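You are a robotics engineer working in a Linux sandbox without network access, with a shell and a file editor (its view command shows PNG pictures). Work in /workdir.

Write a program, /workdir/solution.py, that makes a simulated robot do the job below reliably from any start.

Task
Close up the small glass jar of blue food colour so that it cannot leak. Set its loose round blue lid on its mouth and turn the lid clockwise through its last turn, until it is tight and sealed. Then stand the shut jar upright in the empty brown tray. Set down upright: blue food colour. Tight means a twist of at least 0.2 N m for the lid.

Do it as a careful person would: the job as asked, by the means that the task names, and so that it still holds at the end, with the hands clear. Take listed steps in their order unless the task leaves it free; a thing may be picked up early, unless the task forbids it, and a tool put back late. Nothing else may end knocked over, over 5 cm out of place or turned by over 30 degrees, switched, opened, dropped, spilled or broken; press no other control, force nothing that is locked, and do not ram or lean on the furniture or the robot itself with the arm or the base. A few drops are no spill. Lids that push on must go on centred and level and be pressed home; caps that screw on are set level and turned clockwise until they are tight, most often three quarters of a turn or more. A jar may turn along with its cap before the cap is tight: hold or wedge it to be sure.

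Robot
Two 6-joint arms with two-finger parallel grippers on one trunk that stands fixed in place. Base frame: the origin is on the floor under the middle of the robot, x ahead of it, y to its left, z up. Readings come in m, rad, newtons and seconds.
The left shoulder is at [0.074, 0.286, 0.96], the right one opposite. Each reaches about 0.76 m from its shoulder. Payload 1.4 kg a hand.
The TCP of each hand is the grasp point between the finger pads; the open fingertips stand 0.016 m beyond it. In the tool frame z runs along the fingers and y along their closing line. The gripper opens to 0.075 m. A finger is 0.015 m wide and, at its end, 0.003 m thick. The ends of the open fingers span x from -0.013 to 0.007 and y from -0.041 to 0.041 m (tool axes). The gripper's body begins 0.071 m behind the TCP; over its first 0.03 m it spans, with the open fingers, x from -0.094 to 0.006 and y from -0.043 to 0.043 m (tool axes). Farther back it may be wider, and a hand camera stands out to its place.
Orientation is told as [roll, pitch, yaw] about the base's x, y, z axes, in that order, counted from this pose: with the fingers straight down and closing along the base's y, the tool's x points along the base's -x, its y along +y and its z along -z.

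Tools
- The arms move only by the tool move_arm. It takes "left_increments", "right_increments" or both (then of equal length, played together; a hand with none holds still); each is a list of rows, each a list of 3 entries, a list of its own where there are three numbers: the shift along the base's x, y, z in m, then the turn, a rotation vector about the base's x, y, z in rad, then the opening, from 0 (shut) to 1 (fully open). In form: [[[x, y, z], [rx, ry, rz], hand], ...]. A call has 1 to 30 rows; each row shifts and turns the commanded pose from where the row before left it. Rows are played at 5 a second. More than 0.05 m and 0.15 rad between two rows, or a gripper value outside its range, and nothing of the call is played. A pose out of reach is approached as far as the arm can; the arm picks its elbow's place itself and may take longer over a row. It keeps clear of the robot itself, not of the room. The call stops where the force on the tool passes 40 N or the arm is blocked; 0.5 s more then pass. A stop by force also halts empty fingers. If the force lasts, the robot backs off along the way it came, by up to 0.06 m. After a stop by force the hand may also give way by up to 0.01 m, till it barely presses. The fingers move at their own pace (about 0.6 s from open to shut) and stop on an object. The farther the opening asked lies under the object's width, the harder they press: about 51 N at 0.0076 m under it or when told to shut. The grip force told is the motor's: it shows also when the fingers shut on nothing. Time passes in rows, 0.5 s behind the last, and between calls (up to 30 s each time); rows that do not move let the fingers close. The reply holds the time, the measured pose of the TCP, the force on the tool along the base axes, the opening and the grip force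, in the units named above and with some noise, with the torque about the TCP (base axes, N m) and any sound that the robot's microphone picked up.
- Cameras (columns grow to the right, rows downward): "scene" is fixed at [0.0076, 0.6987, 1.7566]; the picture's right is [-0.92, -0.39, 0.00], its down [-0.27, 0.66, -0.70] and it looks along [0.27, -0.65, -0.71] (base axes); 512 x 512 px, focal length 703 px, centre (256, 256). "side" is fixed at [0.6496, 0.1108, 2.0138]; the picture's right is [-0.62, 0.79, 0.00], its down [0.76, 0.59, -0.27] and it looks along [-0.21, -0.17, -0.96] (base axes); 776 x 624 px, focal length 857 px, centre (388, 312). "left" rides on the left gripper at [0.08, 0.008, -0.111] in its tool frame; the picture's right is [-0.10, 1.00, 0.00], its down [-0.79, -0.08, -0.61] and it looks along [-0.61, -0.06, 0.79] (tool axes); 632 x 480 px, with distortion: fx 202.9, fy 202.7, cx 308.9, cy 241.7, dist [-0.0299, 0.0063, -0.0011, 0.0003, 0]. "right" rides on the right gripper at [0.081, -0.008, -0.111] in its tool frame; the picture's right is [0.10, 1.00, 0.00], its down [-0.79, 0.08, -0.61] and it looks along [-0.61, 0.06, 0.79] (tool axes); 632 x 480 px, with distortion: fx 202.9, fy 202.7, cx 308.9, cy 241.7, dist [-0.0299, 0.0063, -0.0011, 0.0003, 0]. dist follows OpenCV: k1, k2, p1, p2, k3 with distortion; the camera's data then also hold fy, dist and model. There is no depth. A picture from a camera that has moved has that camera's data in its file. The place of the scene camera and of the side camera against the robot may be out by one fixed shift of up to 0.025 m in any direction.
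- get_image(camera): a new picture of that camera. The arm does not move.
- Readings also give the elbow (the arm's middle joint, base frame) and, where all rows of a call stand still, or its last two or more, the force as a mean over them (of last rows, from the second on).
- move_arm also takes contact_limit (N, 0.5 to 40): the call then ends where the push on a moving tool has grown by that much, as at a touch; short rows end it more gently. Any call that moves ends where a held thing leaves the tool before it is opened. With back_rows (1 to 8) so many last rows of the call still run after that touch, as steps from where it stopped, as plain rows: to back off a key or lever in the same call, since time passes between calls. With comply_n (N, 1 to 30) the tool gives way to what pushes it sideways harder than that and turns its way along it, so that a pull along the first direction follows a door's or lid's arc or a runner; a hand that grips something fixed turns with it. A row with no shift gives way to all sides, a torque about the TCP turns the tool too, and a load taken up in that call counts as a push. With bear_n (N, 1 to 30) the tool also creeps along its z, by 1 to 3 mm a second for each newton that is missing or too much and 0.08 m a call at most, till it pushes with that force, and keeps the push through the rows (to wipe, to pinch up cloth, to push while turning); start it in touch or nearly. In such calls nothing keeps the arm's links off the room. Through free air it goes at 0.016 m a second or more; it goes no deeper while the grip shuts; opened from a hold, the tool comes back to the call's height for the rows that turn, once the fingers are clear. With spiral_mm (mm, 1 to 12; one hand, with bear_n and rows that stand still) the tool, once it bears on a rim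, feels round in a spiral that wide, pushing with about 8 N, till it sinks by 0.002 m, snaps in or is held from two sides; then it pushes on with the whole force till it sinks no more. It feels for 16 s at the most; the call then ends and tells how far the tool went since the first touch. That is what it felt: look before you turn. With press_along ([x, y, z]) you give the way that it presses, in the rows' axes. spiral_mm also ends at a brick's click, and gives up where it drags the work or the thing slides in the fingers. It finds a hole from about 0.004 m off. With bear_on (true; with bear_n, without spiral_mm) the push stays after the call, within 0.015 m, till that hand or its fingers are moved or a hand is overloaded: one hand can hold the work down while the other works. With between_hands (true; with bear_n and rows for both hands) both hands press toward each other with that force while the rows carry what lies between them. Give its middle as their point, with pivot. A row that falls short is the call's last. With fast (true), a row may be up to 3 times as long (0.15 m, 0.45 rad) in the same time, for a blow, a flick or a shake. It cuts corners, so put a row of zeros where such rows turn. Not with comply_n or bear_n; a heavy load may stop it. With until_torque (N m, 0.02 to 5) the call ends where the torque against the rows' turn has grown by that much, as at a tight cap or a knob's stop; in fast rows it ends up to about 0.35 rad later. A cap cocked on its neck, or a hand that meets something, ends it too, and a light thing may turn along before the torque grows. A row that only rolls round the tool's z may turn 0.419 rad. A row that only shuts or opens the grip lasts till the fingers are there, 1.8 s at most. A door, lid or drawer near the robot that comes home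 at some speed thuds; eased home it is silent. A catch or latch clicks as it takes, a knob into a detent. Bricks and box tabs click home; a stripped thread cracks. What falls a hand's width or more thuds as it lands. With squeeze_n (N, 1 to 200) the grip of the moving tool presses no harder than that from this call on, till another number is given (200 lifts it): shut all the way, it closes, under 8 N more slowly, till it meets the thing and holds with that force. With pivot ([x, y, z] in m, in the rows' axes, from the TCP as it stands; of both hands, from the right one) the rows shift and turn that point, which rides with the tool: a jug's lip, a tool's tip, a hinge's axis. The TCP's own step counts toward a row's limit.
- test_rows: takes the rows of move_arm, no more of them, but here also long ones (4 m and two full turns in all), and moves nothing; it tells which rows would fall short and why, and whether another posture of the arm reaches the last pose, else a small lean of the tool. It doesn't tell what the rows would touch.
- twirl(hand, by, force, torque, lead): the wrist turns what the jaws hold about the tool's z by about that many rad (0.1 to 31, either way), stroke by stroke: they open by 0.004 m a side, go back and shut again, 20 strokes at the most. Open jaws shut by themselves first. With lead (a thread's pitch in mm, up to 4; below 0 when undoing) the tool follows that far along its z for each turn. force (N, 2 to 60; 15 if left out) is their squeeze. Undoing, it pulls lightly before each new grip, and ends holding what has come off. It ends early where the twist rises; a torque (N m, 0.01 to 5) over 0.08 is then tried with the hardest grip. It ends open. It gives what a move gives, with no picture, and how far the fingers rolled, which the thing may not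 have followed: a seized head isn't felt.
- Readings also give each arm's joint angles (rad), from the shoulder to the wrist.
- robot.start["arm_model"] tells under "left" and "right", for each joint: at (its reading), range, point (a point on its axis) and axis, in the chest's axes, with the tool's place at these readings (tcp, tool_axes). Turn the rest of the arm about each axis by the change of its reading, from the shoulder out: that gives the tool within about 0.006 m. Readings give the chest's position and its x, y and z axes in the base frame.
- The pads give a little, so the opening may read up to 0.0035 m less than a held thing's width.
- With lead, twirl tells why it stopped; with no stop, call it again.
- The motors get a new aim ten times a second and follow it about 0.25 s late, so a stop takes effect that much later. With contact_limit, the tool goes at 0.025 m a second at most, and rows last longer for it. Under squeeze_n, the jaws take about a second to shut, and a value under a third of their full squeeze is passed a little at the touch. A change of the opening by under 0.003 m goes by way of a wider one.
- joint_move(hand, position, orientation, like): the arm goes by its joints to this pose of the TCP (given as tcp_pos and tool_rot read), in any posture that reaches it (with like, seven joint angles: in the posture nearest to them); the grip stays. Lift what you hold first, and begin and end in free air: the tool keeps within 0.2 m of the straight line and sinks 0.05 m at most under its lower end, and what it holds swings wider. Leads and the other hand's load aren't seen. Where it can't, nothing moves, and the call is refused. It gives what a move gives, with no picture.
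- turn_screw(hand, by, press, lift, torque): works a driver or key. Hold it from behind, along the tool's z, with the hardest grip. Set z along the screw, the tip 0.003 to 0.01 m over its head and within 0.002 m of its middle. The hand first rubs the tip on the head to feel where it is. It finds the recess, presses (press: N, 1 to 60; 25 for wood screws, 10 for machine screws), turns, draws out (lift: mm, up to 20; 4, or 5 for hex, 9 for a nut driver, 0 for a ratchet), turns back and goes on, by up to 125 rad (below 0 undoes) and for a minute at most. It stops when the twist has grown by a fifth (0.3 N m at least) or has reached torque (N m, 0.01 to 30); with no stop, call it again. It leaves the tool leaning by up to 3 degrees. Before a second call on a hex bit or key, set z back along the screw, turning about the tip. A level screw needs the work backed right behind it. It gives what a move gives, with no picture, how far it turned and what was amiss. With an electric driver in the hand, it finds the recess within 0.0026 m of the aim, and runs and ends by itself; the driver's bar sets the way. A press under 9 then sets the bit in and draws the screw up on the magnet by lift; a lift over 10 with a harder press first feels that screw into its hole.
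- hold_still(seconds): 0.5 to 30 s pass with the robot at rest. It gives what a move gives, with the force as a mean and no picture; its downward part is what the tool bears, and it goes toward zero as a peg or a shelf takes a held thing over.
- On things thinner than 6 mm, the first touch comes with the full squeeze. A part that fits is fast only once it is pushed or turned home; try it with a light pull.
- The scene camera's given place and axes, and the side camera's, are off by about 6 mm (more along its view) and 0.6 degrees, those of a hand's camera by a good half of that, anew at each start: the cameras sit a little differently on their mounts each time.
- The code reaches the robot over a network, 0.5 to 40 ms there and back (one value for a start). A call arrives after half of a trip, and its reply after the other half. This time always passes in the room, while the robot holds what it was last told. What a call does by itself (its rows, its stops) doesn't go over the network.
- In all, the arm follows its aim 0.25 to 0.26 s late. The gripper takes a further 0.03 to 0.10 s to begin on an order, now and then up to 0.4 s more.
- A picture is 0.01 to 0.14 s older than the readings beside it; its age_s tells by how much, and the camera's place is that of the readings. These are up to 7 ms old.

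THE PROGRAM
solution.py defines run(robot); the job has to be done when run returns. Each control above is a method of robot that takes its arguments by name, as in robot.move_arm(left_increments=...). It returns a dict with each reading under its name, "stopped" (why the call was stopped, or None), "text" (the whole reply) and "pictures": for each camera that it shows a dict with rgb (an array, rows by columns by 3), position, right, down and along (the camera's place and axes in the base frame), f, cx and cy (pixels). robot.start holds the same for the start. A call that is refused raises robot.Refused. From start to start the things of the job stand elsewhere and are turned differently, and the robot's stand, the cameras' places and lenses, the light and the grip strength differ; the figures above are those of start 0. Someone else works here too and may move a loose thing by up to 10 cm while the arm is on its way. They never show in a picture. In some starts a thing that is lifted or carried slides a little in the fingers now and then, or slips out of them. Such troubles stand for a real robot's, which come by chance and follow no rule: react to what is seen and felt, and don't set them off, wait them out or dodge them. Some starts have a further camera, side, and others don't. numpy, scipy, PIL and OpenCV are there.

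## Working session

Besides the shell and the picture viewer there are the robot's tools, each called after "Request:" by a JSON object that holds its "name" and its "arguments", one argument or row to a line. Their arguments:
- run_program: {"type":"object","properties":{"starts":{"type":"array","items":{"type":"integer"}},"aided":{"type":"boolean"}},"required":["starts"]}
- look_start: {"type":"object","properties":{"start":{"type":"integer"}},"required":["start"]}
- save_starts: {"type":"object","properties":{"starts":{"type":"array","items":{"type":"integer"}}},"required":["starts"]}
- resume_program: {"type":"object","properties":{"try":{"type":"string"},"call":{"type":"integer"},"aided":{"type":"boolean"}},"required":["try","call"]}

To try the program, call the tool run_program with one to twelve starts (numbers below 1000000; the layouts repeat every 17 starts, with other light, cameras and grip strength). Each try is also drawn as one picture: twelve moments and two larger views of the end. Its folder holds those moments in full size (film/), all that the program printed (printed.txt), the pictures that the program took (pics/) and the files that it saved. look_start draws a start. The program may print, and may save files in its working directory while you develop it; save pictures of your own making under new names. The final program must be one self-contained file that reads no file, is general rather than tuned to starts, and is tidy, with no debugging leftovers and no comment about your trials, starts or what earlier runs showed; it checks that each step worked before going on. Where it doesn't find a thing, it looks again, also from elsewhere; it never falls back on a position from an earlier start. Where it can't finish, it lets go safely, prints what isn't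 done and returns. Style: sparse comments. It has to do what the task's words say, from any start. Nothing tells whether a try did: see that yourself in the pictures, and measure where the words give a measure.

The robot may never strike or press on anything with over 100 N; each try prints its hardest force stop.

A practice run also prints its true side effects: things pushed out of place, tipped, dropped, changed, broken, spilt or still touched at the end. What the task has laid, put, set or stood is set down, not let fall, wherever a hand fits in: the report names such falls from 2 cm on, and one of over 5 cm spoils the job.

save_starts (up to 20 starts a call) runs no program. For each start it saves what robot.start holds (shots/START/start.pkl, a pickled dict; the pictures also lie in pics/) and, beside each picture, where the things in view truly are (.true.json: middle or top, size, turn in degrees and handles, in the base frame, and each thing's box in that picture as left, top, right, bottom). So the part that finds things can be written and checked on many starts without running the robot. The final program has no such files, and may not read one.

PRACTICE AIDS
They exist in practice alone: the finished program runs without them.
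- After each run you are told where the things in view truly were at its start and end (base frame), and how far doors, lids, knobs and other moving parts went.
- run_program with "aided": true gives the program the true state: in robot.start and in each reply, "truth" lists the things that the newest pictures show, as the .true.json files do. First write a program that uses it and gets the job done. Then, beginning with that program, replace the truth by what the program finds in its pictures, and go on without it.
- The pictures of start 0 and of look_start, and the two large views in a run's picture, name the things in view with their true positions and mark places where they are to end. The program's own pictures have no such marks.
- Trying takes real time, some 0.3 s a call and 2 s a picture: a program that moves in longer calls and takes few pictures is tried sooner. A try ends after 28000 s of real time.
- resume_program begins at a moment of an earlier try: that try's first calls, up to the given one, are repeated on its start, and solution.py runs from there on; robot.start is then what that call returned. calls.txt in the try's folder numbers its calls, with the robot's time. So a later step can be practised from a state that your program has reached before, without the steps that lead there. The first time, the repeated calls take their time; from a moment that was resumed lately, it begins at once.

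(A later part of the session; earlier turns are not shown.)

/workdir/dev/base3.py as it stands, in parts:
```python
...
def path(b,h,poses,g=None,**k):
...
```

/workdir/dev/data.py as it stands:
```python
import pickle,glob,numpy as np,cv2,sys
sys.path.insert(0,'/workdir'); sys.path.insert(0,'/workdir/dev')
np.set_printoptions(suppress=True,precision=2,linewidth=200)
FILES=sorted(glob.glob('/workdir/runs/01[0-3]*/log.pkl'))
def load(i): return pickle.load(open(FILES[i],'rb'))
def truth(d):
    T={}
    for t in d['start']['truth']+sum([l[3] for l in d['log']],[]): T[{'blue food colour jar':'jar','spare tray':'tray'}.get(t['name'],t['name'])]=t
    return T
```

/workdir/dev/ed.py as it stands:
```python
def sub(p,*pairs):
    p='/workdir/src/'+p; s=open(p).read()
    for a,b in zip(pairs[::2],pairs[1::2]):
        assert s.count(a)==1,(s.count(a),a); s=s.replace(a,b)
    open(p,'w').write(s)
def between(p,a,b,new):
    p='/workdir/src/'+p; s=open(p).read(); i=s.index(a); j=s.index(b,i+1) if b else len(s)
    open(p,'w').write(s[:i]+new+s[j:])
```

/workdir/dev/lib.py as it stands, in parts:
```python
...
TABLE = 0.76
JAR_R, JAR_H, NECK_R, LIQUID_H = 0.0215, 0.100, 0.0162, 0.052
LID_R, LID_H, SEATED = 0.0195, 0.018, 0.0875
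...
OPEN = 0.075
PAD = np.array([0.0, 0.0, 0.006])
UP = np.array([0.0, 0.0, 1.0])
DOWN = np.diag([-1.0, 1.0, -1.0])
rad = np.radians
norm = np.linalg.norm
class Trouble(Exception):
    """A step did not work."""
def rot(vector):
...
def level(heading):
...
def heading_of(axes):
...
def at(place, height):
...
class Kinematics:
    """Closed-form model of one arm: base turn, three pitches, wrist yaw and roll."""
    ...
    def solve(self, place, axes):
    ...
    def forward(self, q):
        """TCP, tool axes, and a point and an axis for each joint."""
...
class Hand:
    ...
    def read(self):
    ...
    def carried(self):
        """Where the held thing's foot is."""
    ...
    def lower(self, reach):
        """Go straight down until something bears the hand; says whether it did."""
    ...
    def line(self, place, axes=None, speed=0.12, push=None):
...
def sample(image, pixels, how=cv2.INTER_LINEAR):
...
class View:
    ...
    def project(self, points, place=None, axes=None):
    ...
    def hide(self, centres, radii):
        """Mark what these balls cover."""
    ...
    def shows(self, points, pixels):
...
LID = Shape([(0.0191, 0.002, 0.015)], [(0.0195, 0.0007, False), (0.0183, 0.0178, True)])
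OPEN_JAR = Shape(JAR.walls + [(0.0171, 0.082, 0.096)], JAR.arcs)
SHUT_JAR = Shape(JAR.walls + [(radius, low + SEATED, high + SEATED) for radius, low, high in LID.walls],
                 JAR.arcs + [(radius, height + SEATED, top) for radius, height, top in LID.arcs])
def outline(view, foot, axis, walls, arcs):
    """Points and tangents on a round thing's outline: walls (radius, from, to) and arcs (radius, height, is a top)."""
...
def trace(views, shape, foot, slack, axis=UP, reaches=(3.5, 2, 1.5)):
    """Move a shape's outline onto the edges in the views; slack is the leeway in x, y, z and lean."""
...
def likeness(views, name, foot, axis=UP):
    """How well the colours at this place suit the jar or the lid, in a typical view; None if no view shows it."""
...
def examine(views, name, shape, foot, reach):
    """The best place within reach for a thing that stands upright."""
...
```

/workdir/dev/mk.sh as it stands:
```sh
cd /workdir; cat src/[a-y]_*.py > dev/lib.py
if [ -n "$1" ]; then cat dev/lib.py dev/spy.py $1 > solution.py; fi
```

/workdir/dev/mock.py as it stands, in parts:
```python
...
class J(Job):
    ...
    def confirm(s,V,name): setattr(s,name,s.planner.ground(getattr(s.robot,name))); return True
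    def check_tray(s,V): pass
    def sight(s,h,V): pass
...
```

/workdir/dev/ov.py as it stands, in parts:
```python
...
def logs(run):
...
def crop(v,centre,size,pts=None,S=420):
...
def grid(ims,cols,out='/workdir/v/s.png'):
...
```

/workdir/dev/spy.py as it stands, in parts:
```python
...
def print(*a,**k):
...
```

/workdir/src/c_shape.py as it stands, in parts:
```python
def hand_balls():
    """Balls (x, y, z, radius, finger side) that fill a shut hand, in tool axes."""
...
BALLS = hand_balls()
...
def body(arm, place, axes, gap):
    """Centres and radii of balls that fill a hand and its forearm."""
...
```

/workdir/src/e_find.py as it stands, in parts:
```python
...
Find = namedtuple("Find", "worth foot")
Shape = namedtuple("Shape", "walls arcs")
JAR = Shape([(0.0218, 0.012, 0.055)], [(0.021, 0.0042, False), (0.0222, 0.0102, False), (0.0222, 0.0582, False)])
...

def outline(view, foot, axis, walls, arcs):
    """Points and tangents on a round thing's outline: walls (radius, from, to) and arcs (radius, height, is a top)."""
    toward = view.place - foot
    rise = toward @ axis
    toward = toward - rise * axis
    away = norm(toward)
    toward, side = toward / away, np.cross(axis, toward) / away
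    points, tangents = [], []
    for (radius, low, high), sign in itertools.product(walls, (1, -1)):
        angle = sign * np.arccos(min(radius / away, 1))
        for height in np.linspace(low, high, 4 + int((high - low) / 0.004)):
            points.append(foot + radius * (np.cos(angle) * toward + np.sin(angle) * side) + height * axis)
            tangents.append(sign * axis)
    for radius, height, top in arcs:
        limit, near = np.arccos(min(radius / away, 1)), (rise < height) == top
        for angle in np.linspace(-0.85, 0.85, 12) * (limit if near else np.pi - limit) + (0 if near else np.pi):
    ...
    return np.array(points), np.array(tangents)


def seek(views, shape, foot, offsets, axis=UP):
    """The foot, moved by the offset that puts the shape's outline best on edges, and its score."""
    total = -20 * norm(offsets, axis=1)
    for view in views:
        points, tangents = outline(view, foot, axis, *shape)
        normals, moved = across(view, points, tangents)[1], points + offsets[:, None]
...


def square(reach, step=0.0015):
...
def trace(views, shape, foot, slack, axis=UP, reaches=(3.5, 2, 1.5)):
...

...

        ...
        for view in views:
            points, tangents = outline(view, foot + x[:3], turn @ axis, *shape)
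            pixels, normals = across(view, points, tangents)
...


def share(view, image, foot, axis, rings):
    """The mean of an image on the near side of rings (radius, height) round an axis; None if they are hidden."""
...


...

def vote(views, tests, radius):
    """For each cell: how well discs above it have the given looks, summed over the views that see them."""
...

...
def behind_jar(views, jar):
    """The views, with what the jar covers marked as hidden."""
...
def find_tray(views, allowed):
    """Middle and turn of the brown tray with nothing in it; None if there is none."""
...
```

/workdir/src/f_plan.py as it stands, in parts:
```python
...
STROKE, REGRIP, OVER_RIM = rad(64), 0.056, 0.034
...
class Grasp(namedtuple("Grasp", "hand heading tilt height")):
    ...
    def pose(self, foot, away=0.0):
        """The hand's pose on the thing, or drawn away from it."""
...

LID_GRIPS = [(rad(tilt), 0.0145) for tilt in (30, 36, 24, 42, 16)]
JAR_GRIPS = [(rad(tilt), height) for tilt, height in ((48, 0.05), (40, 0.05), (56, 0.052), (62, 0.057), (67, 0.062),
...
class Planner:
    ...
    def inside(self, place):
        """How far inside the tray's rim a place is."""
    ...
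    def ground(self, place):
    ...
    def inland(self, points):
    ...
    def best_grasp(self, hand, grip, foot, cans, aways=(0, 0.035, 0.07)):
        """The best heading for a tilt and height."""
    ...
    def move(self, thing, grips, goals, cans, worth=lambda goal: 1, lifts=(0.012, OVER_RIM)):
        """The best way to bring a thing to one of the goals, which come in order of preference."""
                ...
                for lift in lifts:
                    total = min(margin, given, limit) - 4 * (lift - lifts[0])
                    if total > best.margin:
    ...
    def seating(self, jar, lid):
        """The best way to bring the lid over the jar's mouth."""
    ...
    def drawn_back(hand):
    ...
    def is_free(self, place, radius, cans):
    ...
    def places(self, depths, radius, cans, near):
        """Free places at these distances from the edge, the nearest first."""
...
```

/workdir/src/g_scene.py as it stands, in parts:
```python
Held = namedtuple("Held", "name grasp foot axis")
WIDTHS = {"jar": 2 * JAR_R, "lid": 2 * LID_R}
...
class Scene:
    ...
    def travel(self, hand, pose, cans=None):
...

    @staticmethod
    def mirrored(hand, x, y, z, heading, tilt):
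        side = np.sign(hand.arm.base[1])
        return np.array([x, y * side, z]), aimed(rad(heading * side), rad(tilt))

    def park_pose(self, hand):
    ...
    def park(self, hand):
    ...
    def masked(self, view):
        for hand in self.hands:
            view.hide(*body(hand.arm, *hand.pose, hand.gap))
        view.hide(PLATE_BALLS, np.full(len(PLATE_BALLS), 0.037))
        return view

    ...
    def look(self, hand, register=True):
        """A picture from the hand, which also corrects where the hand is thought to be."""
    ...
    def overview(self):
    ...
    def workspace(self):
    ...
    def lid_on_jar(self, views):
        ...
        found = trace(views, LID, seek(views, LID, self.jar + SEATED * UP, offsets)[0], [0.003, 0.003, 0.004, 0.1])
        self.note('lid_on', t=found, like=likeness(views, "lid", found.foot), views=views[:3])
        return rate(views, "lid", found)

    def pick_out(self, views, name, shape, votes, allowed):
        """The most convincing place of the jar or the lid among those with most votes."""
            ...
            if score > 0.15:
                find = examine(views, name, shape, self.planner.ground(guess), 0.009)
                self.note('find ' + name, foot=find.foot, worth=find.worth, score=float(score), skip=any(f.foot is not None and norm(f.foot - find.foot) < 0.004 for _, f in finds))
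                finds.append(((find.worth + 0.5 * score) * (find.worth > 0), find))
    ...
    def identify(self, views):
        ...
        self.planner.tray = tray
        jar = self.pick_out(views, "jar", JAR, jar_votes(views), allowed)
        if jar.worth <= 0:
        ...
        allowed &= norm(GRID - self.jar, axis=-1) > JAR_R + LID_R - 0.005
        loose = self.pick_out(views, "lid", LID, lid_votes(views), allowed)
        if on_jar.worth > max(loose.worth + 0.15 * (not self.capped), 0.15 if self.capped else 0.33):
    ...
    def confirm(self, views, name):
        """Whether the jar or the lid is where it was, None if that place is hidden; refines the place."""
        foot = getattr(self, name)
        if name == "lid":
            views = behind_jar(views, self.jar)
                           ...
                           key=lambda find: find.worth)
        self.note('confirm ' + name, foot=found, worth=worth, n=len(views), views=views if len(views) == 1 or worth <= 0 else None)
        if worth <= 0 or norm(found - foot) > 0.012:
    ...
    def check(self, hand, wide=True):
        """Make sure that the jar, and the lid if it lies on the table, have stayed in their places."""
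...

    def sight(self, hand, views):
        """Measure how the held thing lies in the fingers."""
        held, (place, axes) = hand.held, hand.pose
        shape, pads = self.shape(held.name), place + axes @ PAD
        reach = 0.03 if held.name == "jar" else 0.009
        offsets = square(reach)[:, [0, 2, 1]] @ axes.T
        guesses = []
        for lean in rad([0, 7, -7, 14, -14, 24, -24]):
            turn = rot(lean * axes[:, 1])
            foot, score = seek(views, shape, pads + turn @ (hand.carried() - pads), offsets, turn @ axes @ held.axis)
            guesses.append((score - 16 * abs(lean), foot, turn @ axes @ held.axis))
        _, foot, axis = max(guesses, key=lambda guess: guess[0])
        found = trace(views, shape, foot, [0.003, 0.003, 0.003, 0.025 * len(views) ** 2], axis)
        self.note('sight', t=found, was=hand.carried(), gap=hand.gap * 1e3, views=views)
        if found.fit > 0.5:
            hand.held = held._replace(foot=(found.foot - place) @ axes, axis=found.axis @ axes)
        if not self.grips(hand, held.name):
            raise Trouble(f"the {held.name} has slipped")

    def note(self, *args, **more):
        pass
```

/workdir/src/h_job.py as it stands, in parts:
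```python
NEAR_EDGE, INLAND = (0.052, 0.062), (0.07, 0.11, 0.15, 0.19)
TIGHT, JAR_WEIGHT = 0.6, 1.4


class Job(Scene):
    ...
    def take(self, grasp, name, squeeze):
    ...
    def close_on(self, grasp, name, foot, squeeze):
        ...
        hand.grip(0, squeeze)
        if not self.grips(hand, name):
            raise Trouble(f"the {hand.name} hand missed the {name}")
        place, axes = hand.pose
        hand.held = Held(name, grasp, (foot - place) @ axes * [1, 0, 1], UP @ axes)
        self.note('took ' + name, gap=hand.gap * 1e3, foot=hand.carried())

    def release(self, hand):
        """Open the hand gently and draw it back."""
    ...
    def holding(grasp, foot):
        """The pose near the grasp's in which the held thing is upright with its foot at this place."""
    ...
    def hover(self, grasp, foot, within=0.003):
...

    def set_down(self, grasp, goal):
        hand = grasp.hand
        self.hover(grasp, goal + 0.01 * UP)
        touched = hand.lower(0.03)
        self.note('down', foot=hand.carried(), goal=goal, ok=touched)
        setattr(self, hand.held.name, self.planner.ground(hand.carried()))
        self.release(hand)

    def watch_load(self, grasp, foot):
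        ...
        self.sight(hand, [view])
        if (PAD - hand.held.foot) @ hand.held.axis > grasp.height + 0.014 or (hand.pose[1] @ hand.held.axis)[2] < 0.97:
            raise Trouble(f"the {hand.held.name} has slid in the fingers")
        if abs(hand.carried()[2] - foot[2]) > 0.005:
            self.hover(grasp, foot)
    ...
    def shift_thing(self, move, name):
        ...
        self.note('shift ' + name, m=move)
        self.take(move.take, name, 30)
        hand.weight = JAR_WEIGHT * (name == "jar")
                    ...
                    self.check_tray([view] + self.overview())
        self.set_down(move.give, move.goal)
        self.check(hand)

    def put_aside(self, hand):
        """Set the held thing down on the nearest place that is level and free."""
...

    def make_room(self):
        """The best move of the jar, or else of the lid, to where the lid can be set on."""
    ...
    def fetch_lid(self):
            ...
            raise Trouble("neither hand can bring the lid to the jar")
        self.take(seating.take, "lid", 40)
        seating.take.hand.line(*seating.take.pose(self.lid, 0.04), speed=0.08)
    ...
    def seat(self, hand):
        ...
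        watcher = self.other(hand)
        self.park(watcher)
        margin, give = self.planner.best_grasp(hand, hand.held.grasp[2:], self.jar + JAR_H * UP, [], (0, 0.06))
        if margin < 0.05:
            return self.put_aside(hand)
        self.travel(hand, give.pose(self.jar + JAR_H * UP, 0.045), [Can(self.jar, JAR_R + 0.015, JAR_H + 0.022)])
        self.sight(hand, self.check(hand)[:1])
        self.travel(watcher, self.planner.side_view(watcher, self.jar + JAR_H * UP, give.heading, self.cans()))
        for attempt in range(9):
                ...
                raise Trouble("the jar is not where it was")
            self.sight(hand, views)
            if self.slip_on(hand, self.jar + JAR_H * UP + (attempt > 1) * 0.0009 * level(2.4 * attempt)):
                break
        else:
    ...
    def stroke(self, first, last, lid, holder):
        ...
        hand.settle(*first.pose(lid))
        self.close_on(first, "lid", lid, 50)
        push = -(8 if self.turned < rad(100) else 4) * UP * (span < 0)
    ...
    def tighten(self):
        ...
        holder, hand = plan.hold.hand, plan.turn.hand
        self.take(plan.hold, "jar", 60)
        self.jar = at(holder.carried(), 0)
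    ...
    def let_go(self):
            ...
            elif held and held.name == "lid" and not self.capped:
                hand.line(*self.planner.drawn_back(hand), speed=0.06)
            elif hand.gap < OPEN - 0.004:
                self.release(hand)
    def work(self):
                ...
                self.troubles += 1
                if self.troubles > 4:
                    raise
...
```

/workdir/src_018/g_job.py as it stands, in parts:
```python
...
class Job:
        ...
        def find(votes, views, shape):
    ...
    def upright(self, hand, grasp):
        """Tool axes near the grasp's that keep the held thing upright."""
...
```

View /workdir/v/s.png

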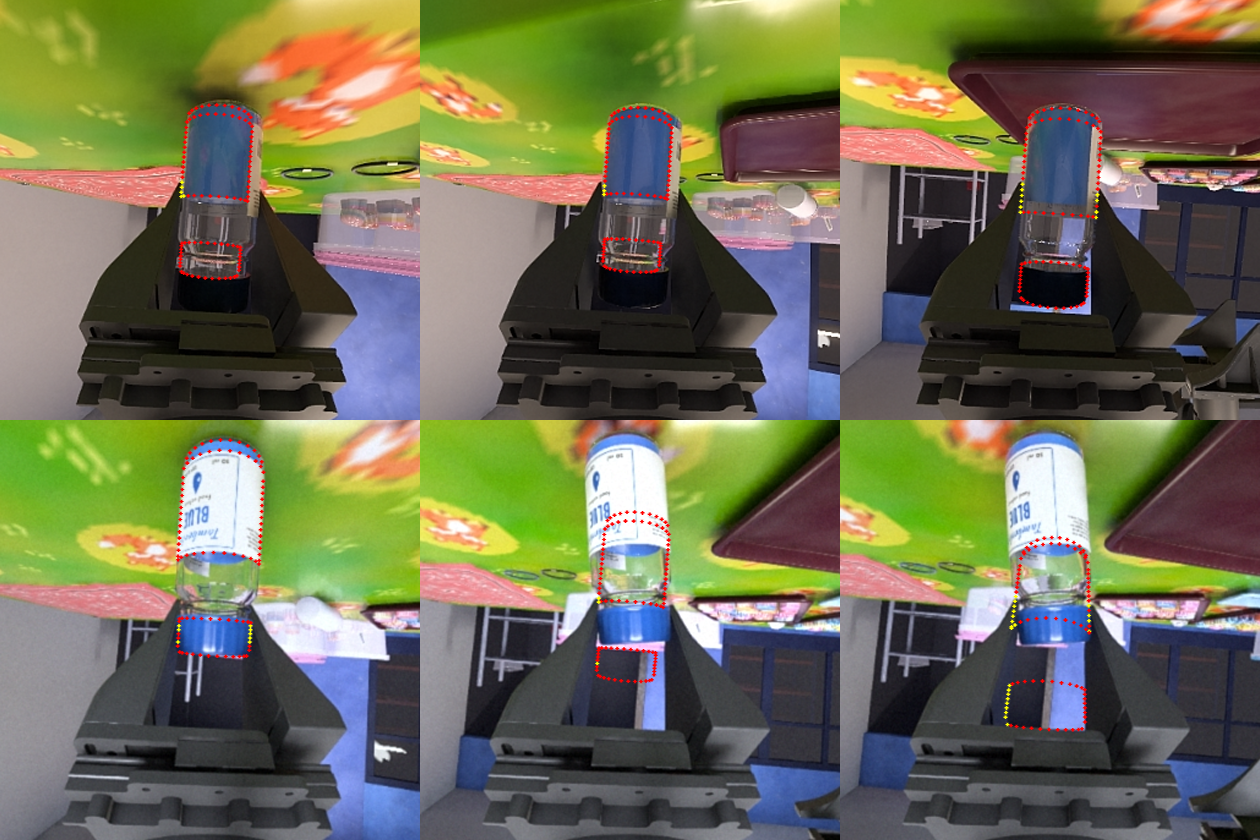

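```bash
cd /workdir/dev; cat > a.py <<'E'
from ov import *
ims=[]
for run,ns,name,sh in(('021_start2',136,'jar',SHUT_JAR),('021_start4',253,'jar',SHUT_JAR),('021_start6',132,'jar',SHUT_JAR),('021_start7',29,'jar',OPEN_JAR),('021_start7',65,'jar',OPEN_JAR),('021_start8',29,'lid',LID)):
    for n,tag,V,k,T in logs(run):
        if tag=='confirm '+name and n==ns:
            f=examine(V,name,sh,at(T[name]['centre'],0),.006); t=trace(V,sh,f.foot,[.001,.001,0,0])
            print(run,f.worth,t.fit,likeness(V,name,f.foot),[(round(trace([v],sh,f.foot,[0,0,0,0]).fit,2),likeness([v],name,f.foot)) for v in V])
            for v in V: ims.append(crop(v,f.foot+UP*(.05 if name=='jar' else 0),.08,outline(v,f.foot,UP,*sh)[0][::2],S=230))
grid(ims,6)
E
python3 a.py
```

```text
021_start2 -0.387208366394043 0.8725490196078431 0.006395816802978516 [(0.0, None), (0.0, None), (np.float64(0.88), 0.006395816802978516)]
021_start4 -0.4 0.4093567251461988 None [(0.0, None), (np.float64(0.0), None), (np.float64(0.71), None)]
021_start6 -0.1223165035247803 0.8052631578947368 0.13884174823760986 [(0.0, None), (np.float64(0.91), 0.13884174823760986), (np.float64(0.71), None)]
021_start7 -0.0025125628140703626 0.5223880597014925 0.5 [(np.float64(0.85), 1.0), (np.float64(0.01), 0.0), (np.float64(0.81), None)]
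021_start7 -0.038461538461538436 0.47435897435897434 0.5 [(np.float64(0.94), 1.0), (np.float64(0.0), 0.0), (0.0, None)]
021_start8 -0.026315789473684237 0.47368421052631576 0.5 [(np.float64(0.95), 1.0), (np.float64(0.0), 0.0), (0.0, None)]
```

View /workdir/v/s.png

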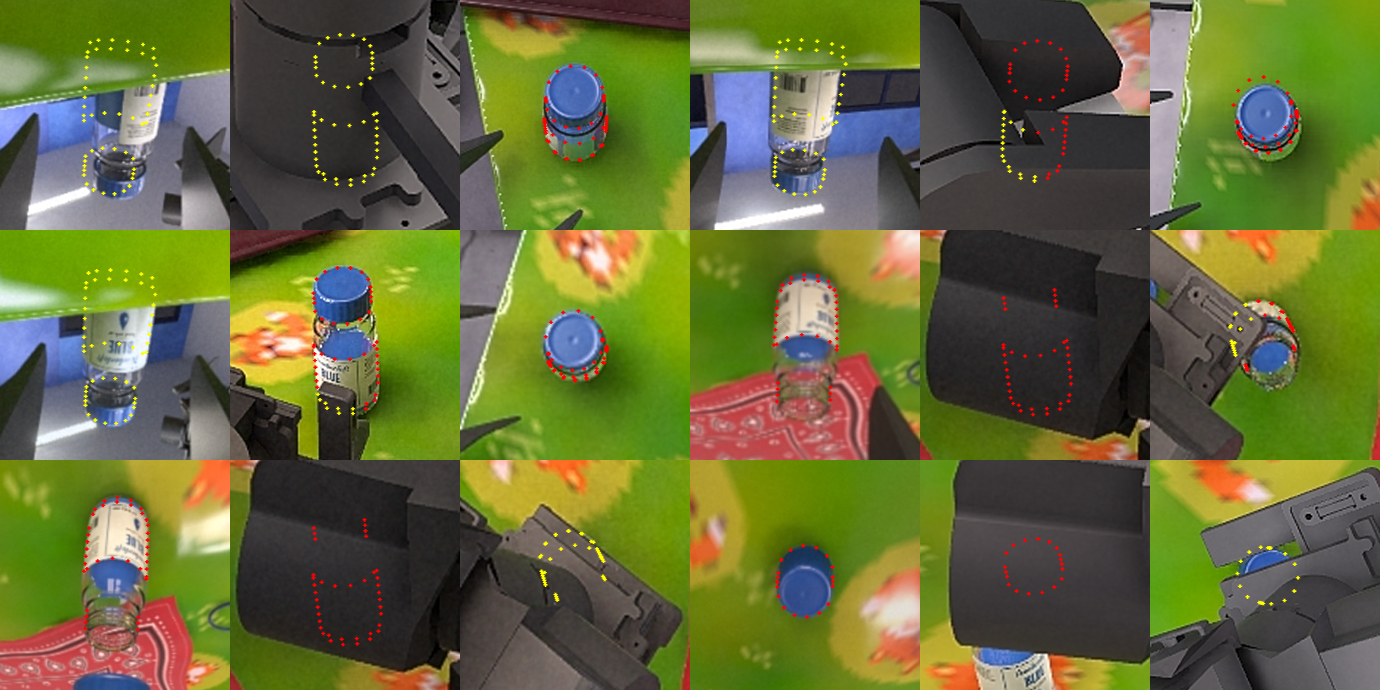

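```bash
cd /workdir/dev; cat > a.py <<'E'
from ov import *
from data import load
START=load(0)['start']; ims=[]
K={h:Kinematics(START,h) for h in('left','right')}
for run,ns in(('021_start4',253),('021_start7',29),('021_start2',136)):
    C=pickle.load(open(f'/workdir/runs/{run}/calls.pkl','rb')); r=[c[2] for c in C if c[0]<=ns and 'left_tcp_pos' in c[2]][-1]
    for n,tag,V,k,T in logs(run):
        if tag=='confirm jar' and n==ns:
          for v in V[1:]:
            im=v.rgb[...,::-1].copy(); m=(v.open_depth<8).astype(np.uint8)
            cv2.drawContours(im,cv2.findContours(m,cv2.RETR_LIST,cv2.CHAIN_APPROX_NONE)[0],-1,(0,0,255),1)
            v.open_depth[:]=9
            for h,a in K.items():
                R=Rotation.from_euler('xyz',r[h+'_tool_rot']).as_matrix()@DOWN
                J=a.forward(a.solve(np.array(r[h+'_tcp_pos']),R))[2]
                c=np.vstack([np.linspace(J[1]-.1*UP,J[1],4),np.linspace(J[1],J[2],10),np.linspace(J[2],J[3],10),J[3:5]]); rr=np.r_[np.full(4,.05),np.linspace(.05,.07,10),np.linspace(.07,.045,10),.052,.046]
                v.hide(c,rr)
            m=(v.open_depth<8).astype(np.uint8); cv2.drawContours(im,cv2.findContours(m,cv2.RETR_LIST,cv2.CHAIN_APPROX_NONE)[0],-1,(255,255,0),1)
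            ims.append(cv2.resize(im,(460,420)))
grid(ims[::2]+ims[1::2],3)
E
python3 a.py
```

```text
(no output)
```

View /workdir/v/s.png

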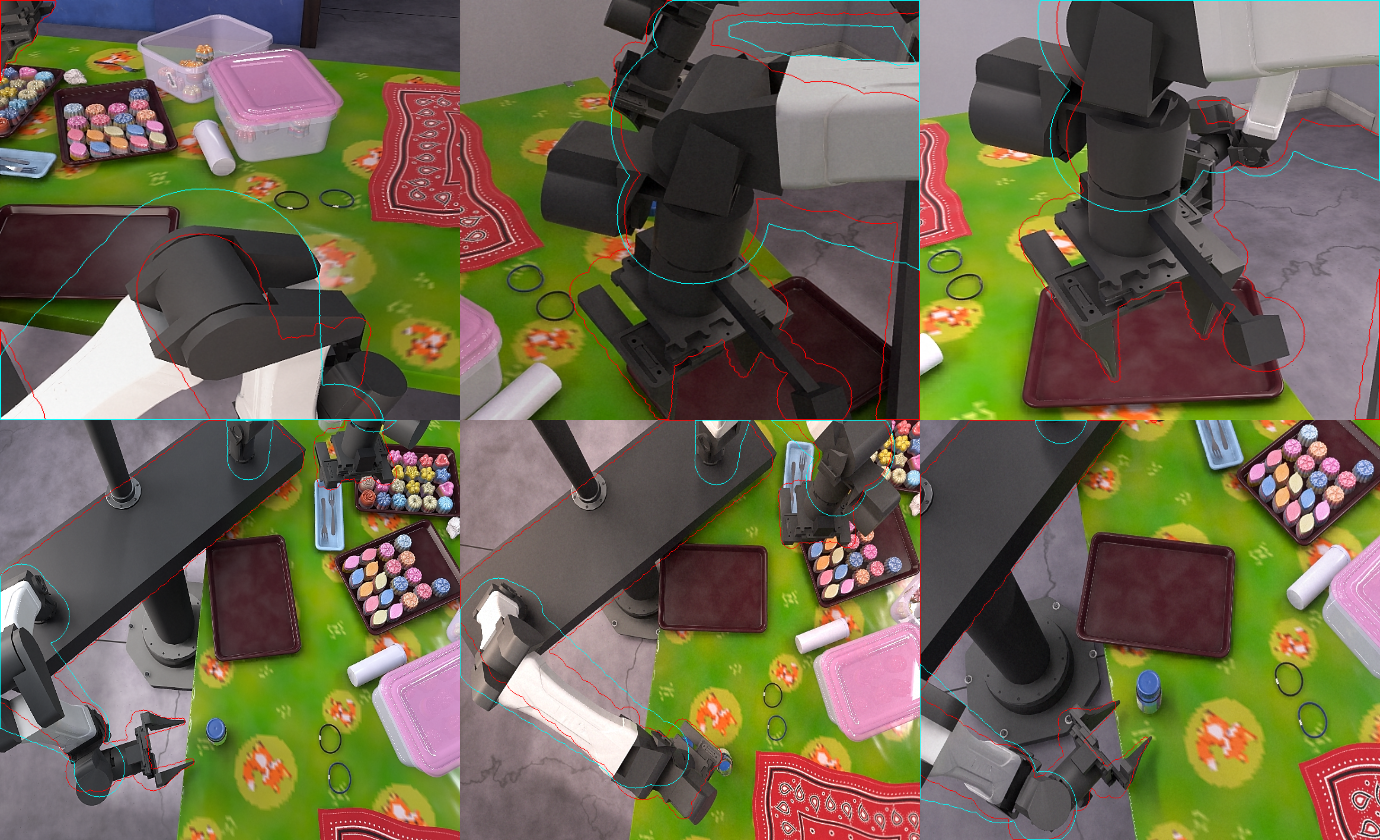

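```bash
cd /workdir; cat > dev/e.py <<'E'
from ed import *
between('c_shape.py','BALLS = hand_balls()','PLATE_MIDDLE','''BALLS = hand_balls()
RADII = np.r_[BALLS[:, 3], np.full(9, 0.037), 0.046, 0.04, 0.037, 0.037]
ARM_ROOM = np.r_[np.where(BALLS[:, 4], 0.001, 0.015), np.full(13, 0.015)]
''')
between('c_shape.py','def body(','def box_distance','''def body(arm, place, axes, gap):
    """Centres and radii of balls that fill a hand, its wrist and its forearm."""
    local = BALLS[:, :3] + np.outer(BALLS[:, 4], [0, gap / 2, 0])
    joints, hinges = arm.forward(arm.solve(place, axes))[2:]
    forearm = np.linspace(joints[2] + 0.24 * np.cross(joints[3] - joints[2], hinges[2]), joints[3], 9)
    motor = joints[4] - np.outer([0.045, 0.075], hinges[4])
    return np.vstack([place + local @ axes.T, forearm, joints[3:5], motor]), RADII


def upper_arm(arm, q):
    joints = arm.forward(q)[2]
    return np.vstack([np.linspace(joints[1], joints[2], 10), joints[2]]), np.r_[np.full(10, 0.045), 0.062]


''')
E
python3 dev/e.py; sh dev/mk.sh; cd dev; python3 - <<'E'
s=open('a.py').read()
i=s.index('                J=a.forward'); j=s.index('            m=(v.open_depth<8).astype(np.uint8); cv2')
s=s[:i]+'''                p=np.array(r[h+'_tcp_pos']); v.hide(*body(a,p,R,.075)); v.hide(*upper_arm(a,a.solve(p,R)))\n'''+s[j:]
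s=s.replace("            cv2.drawContours(im,cv2.findContours(m,cv2.RETR_LIST,cv2.CHAIN_APPROX_NONE)[0],-1,(0,0,255),1)\n","")
open('a.py','w').write(s)
E
python3 a.py
```

```text
(no output)
```

View /workdir/v/s.png

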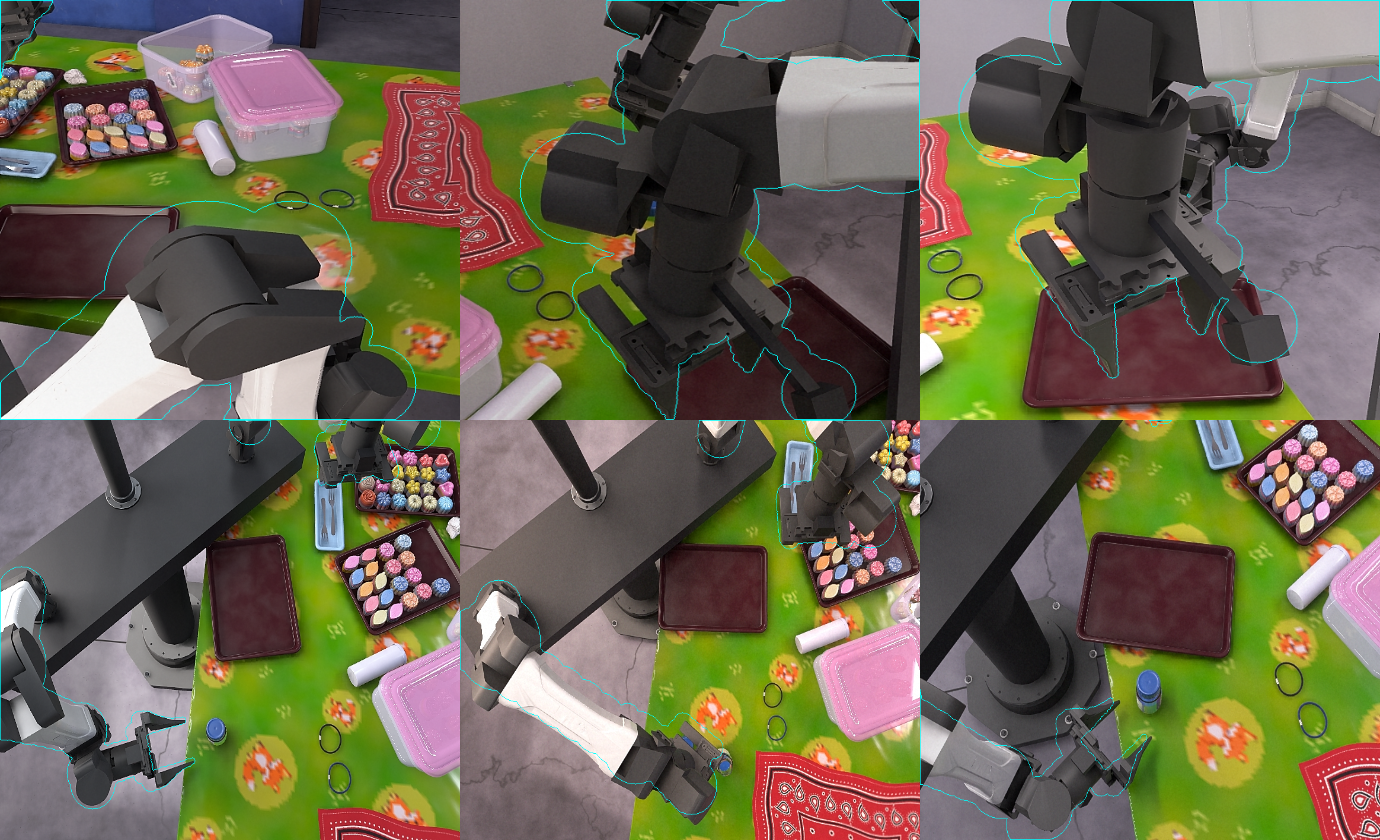

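```bash
cd /workdir; cat > dev/e.py <<'E'
from ed import *
between('e_find.py','Shape = namedtuple(','def outline(','''
# Outlines: walls (radius, from, to) and arcs (radius, height, is a top). Colours: groups of rings (radius, height).
Shape = namedtuple("Shape", "walls arcs opaque blue")
LID_RINGS = [(0.018, 0.005), (0.018, 0.012)], [(0.012, LID_H), (-0.012, LID_H)]
LID = Shape([(0.0191, 0.002, 0.015)], [(0.0195, 0.0007, False), (0.0183, 0.0178, True)], sum(LID_RINGS, []), LID_RINGS)
JAR = Shape([(0.0218, 0.012, 0.055)], [(0.021, 0.0042, False), (0.0222, 0.0102, False), (0.0222, 0.0582, False)],
            [(0.016, height) for height in (0.01, 0.02, 0.03, 0.04)],
            ([(0.02, 0.005), (0.02, 0.007)], [(0.008, LIQUID_H), (-0.008, LIQUID_H)]))
OPEN_JAR = JAR._replace(walls=JAR.walls + [(0.0171, 0.082, 0.096)])
SHUT_JAR = JAR._replace(walls=JAR.walls + [(radius, low + SEATED, high + SEATED) for radius, low, high in LID.walls],
                        arcs=JAR.arcs + [(radius, height + SEATED, top) for radius, height, top in LID.arcs],
                        blue=JAR.blue + tuple([(radius, height + SEATED) for radius, height in rings] for rings in LID_RINGS))


''')
sub('e_find.py','def outline(view, foot, axis, walls, arcs):\n    """Points and tangents on a round thing\'s outline: walls (radius, from, to) and arcs (radius, height, is a top)."""',
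'def outline(view, shape, foot, axis):\n    """Points and tangents on a round thing\'s outline."""',
'itertools.product(walls, (1, -1))','itertools.product(shape.walls, (1, -1))','top in arcs:','top in shape.arcs:',
'outline(view, foot, axis, *shape)','outline(view, shape, foot, axis)','outline(view, foot + x[:3], turn @ axis, *shape)','outline(view, shape, foot + x[:3], turn @ axis)')
between('e_find.py','def share(','def vote(','''def share(view, image, foot, rings):
    """The mean of an image on the near side of rings above a foot; None if they are hidden."""
    toward = view.place - foot
    around = level(np.arctan2(toward[1], toward[0]) + np.linspace(-1, 1, 9))
    points = foot + np.vstack([radius * around + height * UP for radius, height in rings])
    pixels = view.project(points)
    shown = view.shows(points, pixels)
    return sample(image, pixels[None])[0, shown].mean() if shown.mean() > 0.5 else None


def likeness(views, shape, foot):
    """How well the colours at this place suit the shape, in a typical view; None if no view shows it."""
    scores = []
    for view in views:
        solid = share(view, view.solid, foot, shape.opaque)
        if solid is not None:
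            scores.append(min(2 * solid - 1, 2 * max(share(view, view.blue, foot, rings) or 0 for rings in shape.blue)))
    return float(np.median(scores)) if scores else None


def rate(views, shape, traced):
    """A find whose worth is above 0 where both outline and colours convince."""
    return Find(min(traced.fit - 0.5, 2 * ((likeness(views, shape, traced.foot) or 0) - 0.2)), traced.foot)


def examine(views, shape, foot, reach):
    """The best place within reach for a thing that stands upright."""
    return rate(views, shape, trace(views, shape, seek(views, shape, foot, square(reach))[0], [0.003, 0.003, 0, 0]))


''')
sub('g_scene.py','''            view.hide(*body(hand.arm, *hand.pose, hand.gap))
''','''            view.hide(*body(hand.arm, *hand.pose, hand.gap))
            view.hide(*upper_arm(hand.arm, hand.q))
''','likeness(views, "lid", found.foot)','likeness(views, LID, found.foot)','rate(views, "lid", found)','rate(views, LID, found)',
'def pick_out(self, views, name, shape, votes, allowed)','def pick_out(self, views, shape, votes, allowed)','examine(views, name, shape, self.planner','examine(views, shape, self.planner',
"self.note('find ' + name,","self.note('find ' + 'jl'[shape is LID],",'views, "jar", JAR, jar_votes','views, SHUT_JAR if self.turned > rad(90) else JAR, jar_votes','views, "lid", LID, lid_votes','views, LID, lid_votes',
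'skip=any(f.foot','skip=find.worth < 0 and score < 0.5 or any(f.foot')
between('g_scene.py','''        foot = getattr(self, name)
        if name == "lid":''','        self.note(\'confirm','''        foot, shape = getattr(self, name), self.shape(name)
        views = behind_jar(views, self.jar) if name == "lid" else views
        views = [view for view in views if likeness([view], shape, foot) is not None]
        if not views:
            return None
        for count in range(len(views), 0, -1):
            worth, found = max((examine(some, shape, foot, reach) for some in itertools.combinations(views, count)
                                for reach in (0.006, 0.024)), key=lambda find: find.worth)
            worth -= 0.12 * (len(views) - count)
            if worth > 0.1:
                break
''')
between('g_scene.py','    def sight(','    def note(','''    def sight(self, hand, views):
        """Measure how far the held thing has slid in the fingers and, from several views, how it leans."""
        held, (place, axes) = hand.held, hand.pose
        shape, pads = self.shape(held.name), place + axes @ PAD
        slides = np.arange(0.034, 0.103, 0.0015) if held.name == "jar" else np.arange(0.006, 0.024, 0.0015)
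        guesses = []
        for lean in rad([0, 6, -6, 12, -12, 20, -20] if len(views) > 1 else [0]):
            axis = rot(lean * axes[:, 1]) @ axes @ held.axis
            centre = pads + np.cross(axis, np.cross(hand.carried() - pads, axes @ held.axis))
            sideways = np.outer(np.arange(-0.0045, 0.005, 0.0015), np.cross(axis, axes[:, 1]))
            feet = (centre + sideways[:, None] - np.outer(slides, axis)).reshape(-1, 3)
            foot, score = seek(views, shape, hand.carried(), feet - hand.carried(), axis)
            guesses.append((score - 16 * abs(lean), foot, axis))
        _, foot, axis = max(guesses, key=lambda guess: guess[0])
        found = trace(views, shape, foot, [0.002, 0.002, 0.003, 0.1 * (len(views) > 1)], axis)
        self.note('sight', t=found, was=hand.carried(), gap=hand.gap * 1e3, views=views)
        if found.fit > 0.5:
            hand.held = held._replace(foot=(found.foot - place) @ axes, axis=found.axis @ axes)

''')
sub('h_job.py','''        if (PAD - hand.held.foot) @ hand.held.axis > grasp.height + 0.014 or (hand.pose[1] @ hand.held.axis)[2] < 0.97:
            raise Trouble(f"the {hand.held.name} has slid in the fingers")
''','''        self.check_grip(hand)
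''','self.take(move.take, name, 30)','self.take(move.take, name, SQUEEZE[name])','self.take(seating.take, "lid", 40)','self.take(seating.take, "lid", SQUEEZE["lid"])',
'TIGHT, JAR_WEIGHT = 0.6, 1.4','TIGHT, JAR_WEIGHT = 0.6, 1.4\nSQUEEZE = {"jar": 60, "lid": 50}','self.take(plan.hold, "jar", 60)','self.take(plan.hold, "jar", SQUEEZE["jar"])',
'self.close_on(first, "lid", lid, 50)','self.close_on(first, "lid", lid, SQUEEZE["lid"])',
'''        self.sight(hand, self.check(hand)[:1])
''','''        self.check_grip(hand)
        self.sight(hand, self.check(hand)[:1])
''','''            self.sight(hand, views)
            if self.slip_on''','''            self.sight(hand, views)
            self.check_grip(hand)
            if self.slip_on''','''    def release(self, hand):''','''    def check_grip(self, hand):
        held = hand.held
        if abs(hand.gap - held.gap) > 0.0015 or (PAD - held.foot) @ held.axis > held.grasp.height + 0.014:
            raise Trouble(f"the {held.name} has slipped in the fingers")

    def release(self, hand):''','''Held(name, grasp, (foot''','''Held(name, grasp, hand.gap, (foot''','if not self.grips(hand, name):','if abs(hand.gap - WIDTHS[name] + 0.0015) > 0.004:',
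'''        self.hover(grasp, goal + 0.01 * UP)
        touched = hand.lower(0.03)
        self.note('down', foot=hand.carried(), goal=goal, ok=touched)
        setattr(self, hand.held.name, self.planner.ground(hand.carried()))
        self.release(hand)
''','''XX''')
sub('h_job.py','''    def set_down(self, grasp, goal):
        hand = grasp.hand
XX''','''    def set_down(self, hand):
        """Lower the held thing until it stands, and let it go."""
        if not hand.lower(0.08):
            raise Trouble(f"the {hand.held.name} did not come to stand")
        self.note('down', foot=hand.carried())
        setattr(self, hand.held.name, self.planner.ground(hand.carried()))
        self.release(hand)
''','''        self.set_down(move.give, move.goal)
''','''        if move.lift > 0.02:
            hand.line(*self.holding(move.give, move.goal + 0.014 * UP), speed=0.03)
        self.set_down(hand)
''')
between('h_job.py','    def put_aside(','    def make_room','''    def jar_aside(self, hand):
        """Stand the held jar on the nearest place that is level and free."""
        views = [self.look(hand)] + self.overview()
        self.sight(hand, views)
        self.planner.tray = find_tray(views, self.workspace()) or self.planner.tray
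        foot, cans = hand.carried(), self.cans()[1:]
        grasp = hand.held.grasp._replace(heading=heading_of(hand.pose[1]))
        for offset in sorted(square(0.15, 0.01), key=norm):
            place = self.planner.ground(foot + offset)
            level_there = abs(self.planner.inside(place)) > JAR_R + 0.01 and self.planner.inland(place) > JAR_R
            if level_there and not offset.round(4).any():
                break
            if (level_there and (self.planner.inside(place) > 0 or self.planner.is_free(place, JAR_R, cans))
                    and self.planner.margin(hand, grasp.pose(place), OPEN, cans) > 0.2):
                break
        self.note('aside', place=place)
        if norm(offset) > 0.005 or (hand.pose[1] @ hand.held.axis)[2] < np.cos(rad(12)):
            hand.line(hand.pose[0] + np.clip(TABLE + OVER_RIM - foot[2], 0, OVER_RIM) * UP, speed=0.04)
            self.hover(grasp, at(place, OVER_RIM))
        self.set_down(hand)

    def lid_aside(self, hand):
        """Lay the held lid on a free place, to take it anew."""
        for place in self.planner.places(INLAND, 0.04, self.cans(), hand.pose[0]):
            margin, give = self.planner.best_grasp(hand, hand.held.grasp[2:], place, self.cans())
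            if margin > 0.5:
                self.travel(hand, self.holding(give, place + 0.03 * UP))
                self.look(hand)
                self.hover(give, place + 0.01 * UP)
                return self.set_down(hand)
        raise Trouble("there is no free place for the lid")

''')
sub('h_job.py','''        if margin < 0.05:
            return self.put_aside(hand)''','''        if margin < 0.05:
            return self.lid_aside(hand)''','''            self.park(watcher)
            return self.put_aside(hand)''','''            self.park(watcher)
            return self.lid_aside(hand)''','''                self.put_aside(hand)
''','''                self.jar_aside(hand)
''','''                hand.line(*self.planner.drawn_back(hand), speed=0.06)
''','''                hand.held = held._replace(gap=hand.gap)
                hand.line(*self.planner.drawn_back(hand), speed=0.06)
''','self.troubles > 4','self.troubles > 6')
sub('g_scene.py','"name grasp foot axis"','"name grasp gap foot axis"','''    @staticmethod
    def grips(hand, name):
        return abs(hand.gap - WIDTHS[name] + 0.0015) < 0.004

''','')
sub('f_plan.py','for tilt in (30, 36, 24, 42, 16)]','for tilt in (30, 36, 24, 42, 16, 47)] + [(rad(51), 0.016)]','- 4 * (lift - lifts[0])','- 10 * (lift - lifts[0])')
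E
python3 dev/e.py; sh dev/mk.sh dev/r3.py; cd dev; sed -i 's/def check_tray(s,V): pass/def check_tray(s,V): pass/' mock.py;  OMP_NUM_THREADS=1 timeout 500 python3 mock.py base 2>&1 | cut -c1-250 | sed 's/shift jar (0.90.*//'
cat > t11.py <<'E'
from ov import *
import os,time
class S(Scene):
    def __init__(s): pass
class H: pass
for run in [os.path.basename(r) for p in sys.argv[1:] for r in sorted(glob.glob(f'/workdir/runs/{p}*'))]:
    out=[]; held=None
    for n,tag,V,k,T in logs(run):
        if tag!='sight' or len(V)!=1: continue
        v=V[0]; axes=v.axes@v.inside[1].T; place=v.place-axes@v.inside[0]
        c,l=np.array(T['jar']['centre']),np.array(T['lid']['centre'])
        if norm(place-c)>.06: continue
        s=S(); s.capped=norm(l-c)<.06; h=H(); h.pose=place,axes; h.gap=.042
        h.held=Held('jar',None,0,PAD-.05*UP@axes,UP@axes); h.carried=lambda:place+axes@h.held.foot
        s.note=lambda tag,t,was,**k:out.append('#%d %.2f sl%.0f e%.0f'%(n,t.fit,(was-t.foot)[2]*1e3,(t.foot[2]+.05-c[2])*1e3))
        s.sight(h,V)
    print(run,' | '.join(out))
E
OMP_NUM_THREADS=1 python3 t11.py 020 021
```

```text
0 ok 2s seating (0.67 r+13/16 r+17/16 [ 510 -165] 0.12) capping (0.20 r+65/84 l-56/52) shift jar (0.73 r+17/48 r+25/48 [ 452 -113] 0.01) capping (0.85 r+73/84 l-66/36) 
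1 ok 2s seating (0.94 r+22/36 r+42/36 [465  71] 0.12) capping (0.00 - -) shift jar (0.83 r+42/48 r+43/48 [428  39] 0.01) capping (0.85 r+91/84 l-45/28) 
2 ok 3s seating (0.64 r+66/51 r+25/51 [588 -49] 0.12) capping (0.00 - -) shift jar (0.71 r+25/48 r+32/48 [506 -25] 0.01) capping (0.82 r+80/84 l-56/36) 
3 ok 2s seating (0.94 r+54/36 r+23/36 [579 -84] 0.12) capping (0.00 - -) shift jar (0.77 r+23/48 r+25/48 [ 453 -113] 0.01) capping (0.86 r+73/84 l-66/36) 
4 ok 3s seating (0.22 r-15/24 r+15/24 [ 552 -165] 0.12) shift jar (0.74 r+15/48 r+25/48 [ 452 -113] 0.01) seating (1.00 r+9/30 r+25/30 [ 452 -113] 0.12) capping (0.85 r+73/84 l-66/36) 
5 ok 2s seating (0.70 r+18/47 r+39/47 [562 106] 0.12) capping (0.00 - -) shift jar (0.73 r+39/48 r+29/48 [516 -49] 0.01) capping (0.73 r+77/84 l-57/44) 
6 ok 2s seating (0.94 r+12/36 r+25/36 [532 -77] 0.12) capping (0.00 - -) shift jar (0.79 r+25/48 r+27/48 [488 -78] 0.01) capping (0.82 r+75/84 l-61/36) 
7 ok 3s seating (0.94 r+18/36 r+21/36 [631 -83] 0.12) capping (0.00 - -) shift jar (0.72 r+21/48 r+25/48 [ 453 -113] 0.01) capping (0.86 r+73/84 l-66/36) 
8 ok 2s seating (0.94 r+20/36 r+32/36 [566  13] 0.12) capping (0.00 - -) shift jar (0.85 r+32/48 r+30/48 [470 -60] 0.01) capping (0.86 r+78/84 l-61/36) 
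9 ok 2s seating (1.00 r+18/30 r+35/30 [448 -31] 0.12) capping (0.00 - -) shift jar (0.85 r+35/48 r+32/48 [418 -77] 0.01) capping (0.85 r+80/84 l-57/28) shift jar (0.84 r+56/56 r+144/56 [219 204] 0.03)
10 ok 1s seating (0.94 r+18/36 r+28/36 [521 -53] 0.12) capping (0.71 r+76/84 l-57/44) 
11 ok 2s seating (0.94 r+12/36 r+26/36 [553 -57] 0.12) capping (0.00 - -) shift jar (0.80 r+26/48 r+27/48 [488 -78] 0.01) capping (0.82 r+75/84 l-61/36) 
12 ok 3s seating (0.76 r+1/16 r+8/16 [ 514 -233] 0.12) capping (0.00 - -) shift jar (0.68 r+8/48 r+25/48 [ 445 -120] 0.01) capping (0.84 r+73/84 l-67/36) 
13 ok 2s seating (1.00 r+18/30 r+39/30 [509  64] 0.12) capping (0.00 - -) shift jar (0.58 r+39/48 r+19/48 [ 488 -148] 0.01) capping (0.58 r+67/84 l-66/60) 
14 ok 5s seating (0.00 - - - -) shift jar (0.83 r+12/62 r+35/62 [603 -69] 0.01) seating (0.94 r+12/36 r+23/36 [603 -69] 0.12) capping (0.00 - -) shift jar (0.47 r+23/48 r+22/48 [ 523 -113] 0.01) capping (0.48 r+70/84 l-62/60) 
15 ok 3s seating (0.00 - - - -) shift jar (0.74 l-22/62 l+12/62 [506 -25] 0.01) seating (0.94 r+46/36 r+32/36 [506 -25] 0.12) capping (0.82 r+80/84 l-56/36) 
16 ok 2s seating (1.00 r+9/30 r+17/30 [ 464 -175] 0.12) capping (0.13 r+65/79 l-70/60) shift jar (0.77 r+17/48 r+25/48 [ 445 -120] 0.01) capping (0.84 r+73/84 l-67/36) 
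020_start0 #95 0.85 sl-1 e0 | #99 0.77 sl1 e-2 | #255 0.85 sl-1 e0 | #258 0.82 sl-1 e-0 | #261 0.74 sl-0 e-1 | #266 0.78 sl-2 e1 | #269 0.73 sl1 e0
021_start1 #153 0.78 sl-1 e-0 | #156 0.74 sl-1 e0 | #317 0.81 sl2 e-2 | #321 0.86 sl2 e-2 | #326 0.73 sl2 e-1 | #329 0.77 sl2 e-0
021_start2 #45 0.82 sl-0 e1 | #48 0.82 sl-0 e-0
021_start3 #101 0.78 sl0 e-1 | #108 0.73 sl0 e-0 | #111 0.74 sl0 e0 | #290 0.60 sl1 e-1 | #294 0.55 sl2 e-1 | #299 0.52 sl-1 e1 | #303 0.59 sl1 e-1
021_start4 #45 0.94 sl-0 e-1 | #48 0.91 sl0 e-1 | #299 0.74 sl41 e-1 | #342 0.76 sl2 e-1 | #345 0.75 sl1 e-1 | #350 0.67 sl1 e-1 | #353 0.76 sl1 e-2
021_start5 #101 0.70 sl2 e2 | #104 0.73 sl3 e-0 | #107 0.75 sl3 e0 | #264 0.62 sl2 e-1 | #267 0.66 sl3 e-1 | #272 0.68 sl2 e-1 | #275 0.69 sl3 e-2
021_start6 #96 0.84 sl0 e-1 | #99 0.85 sl0 e0 | #307 0.68 sl36 e-2 | #354 0.78 sl-1 e-1 | #357 0.46 sl41 e-2 | #365 0.47 sl40 e-1
021_start7 
021_start8 
```

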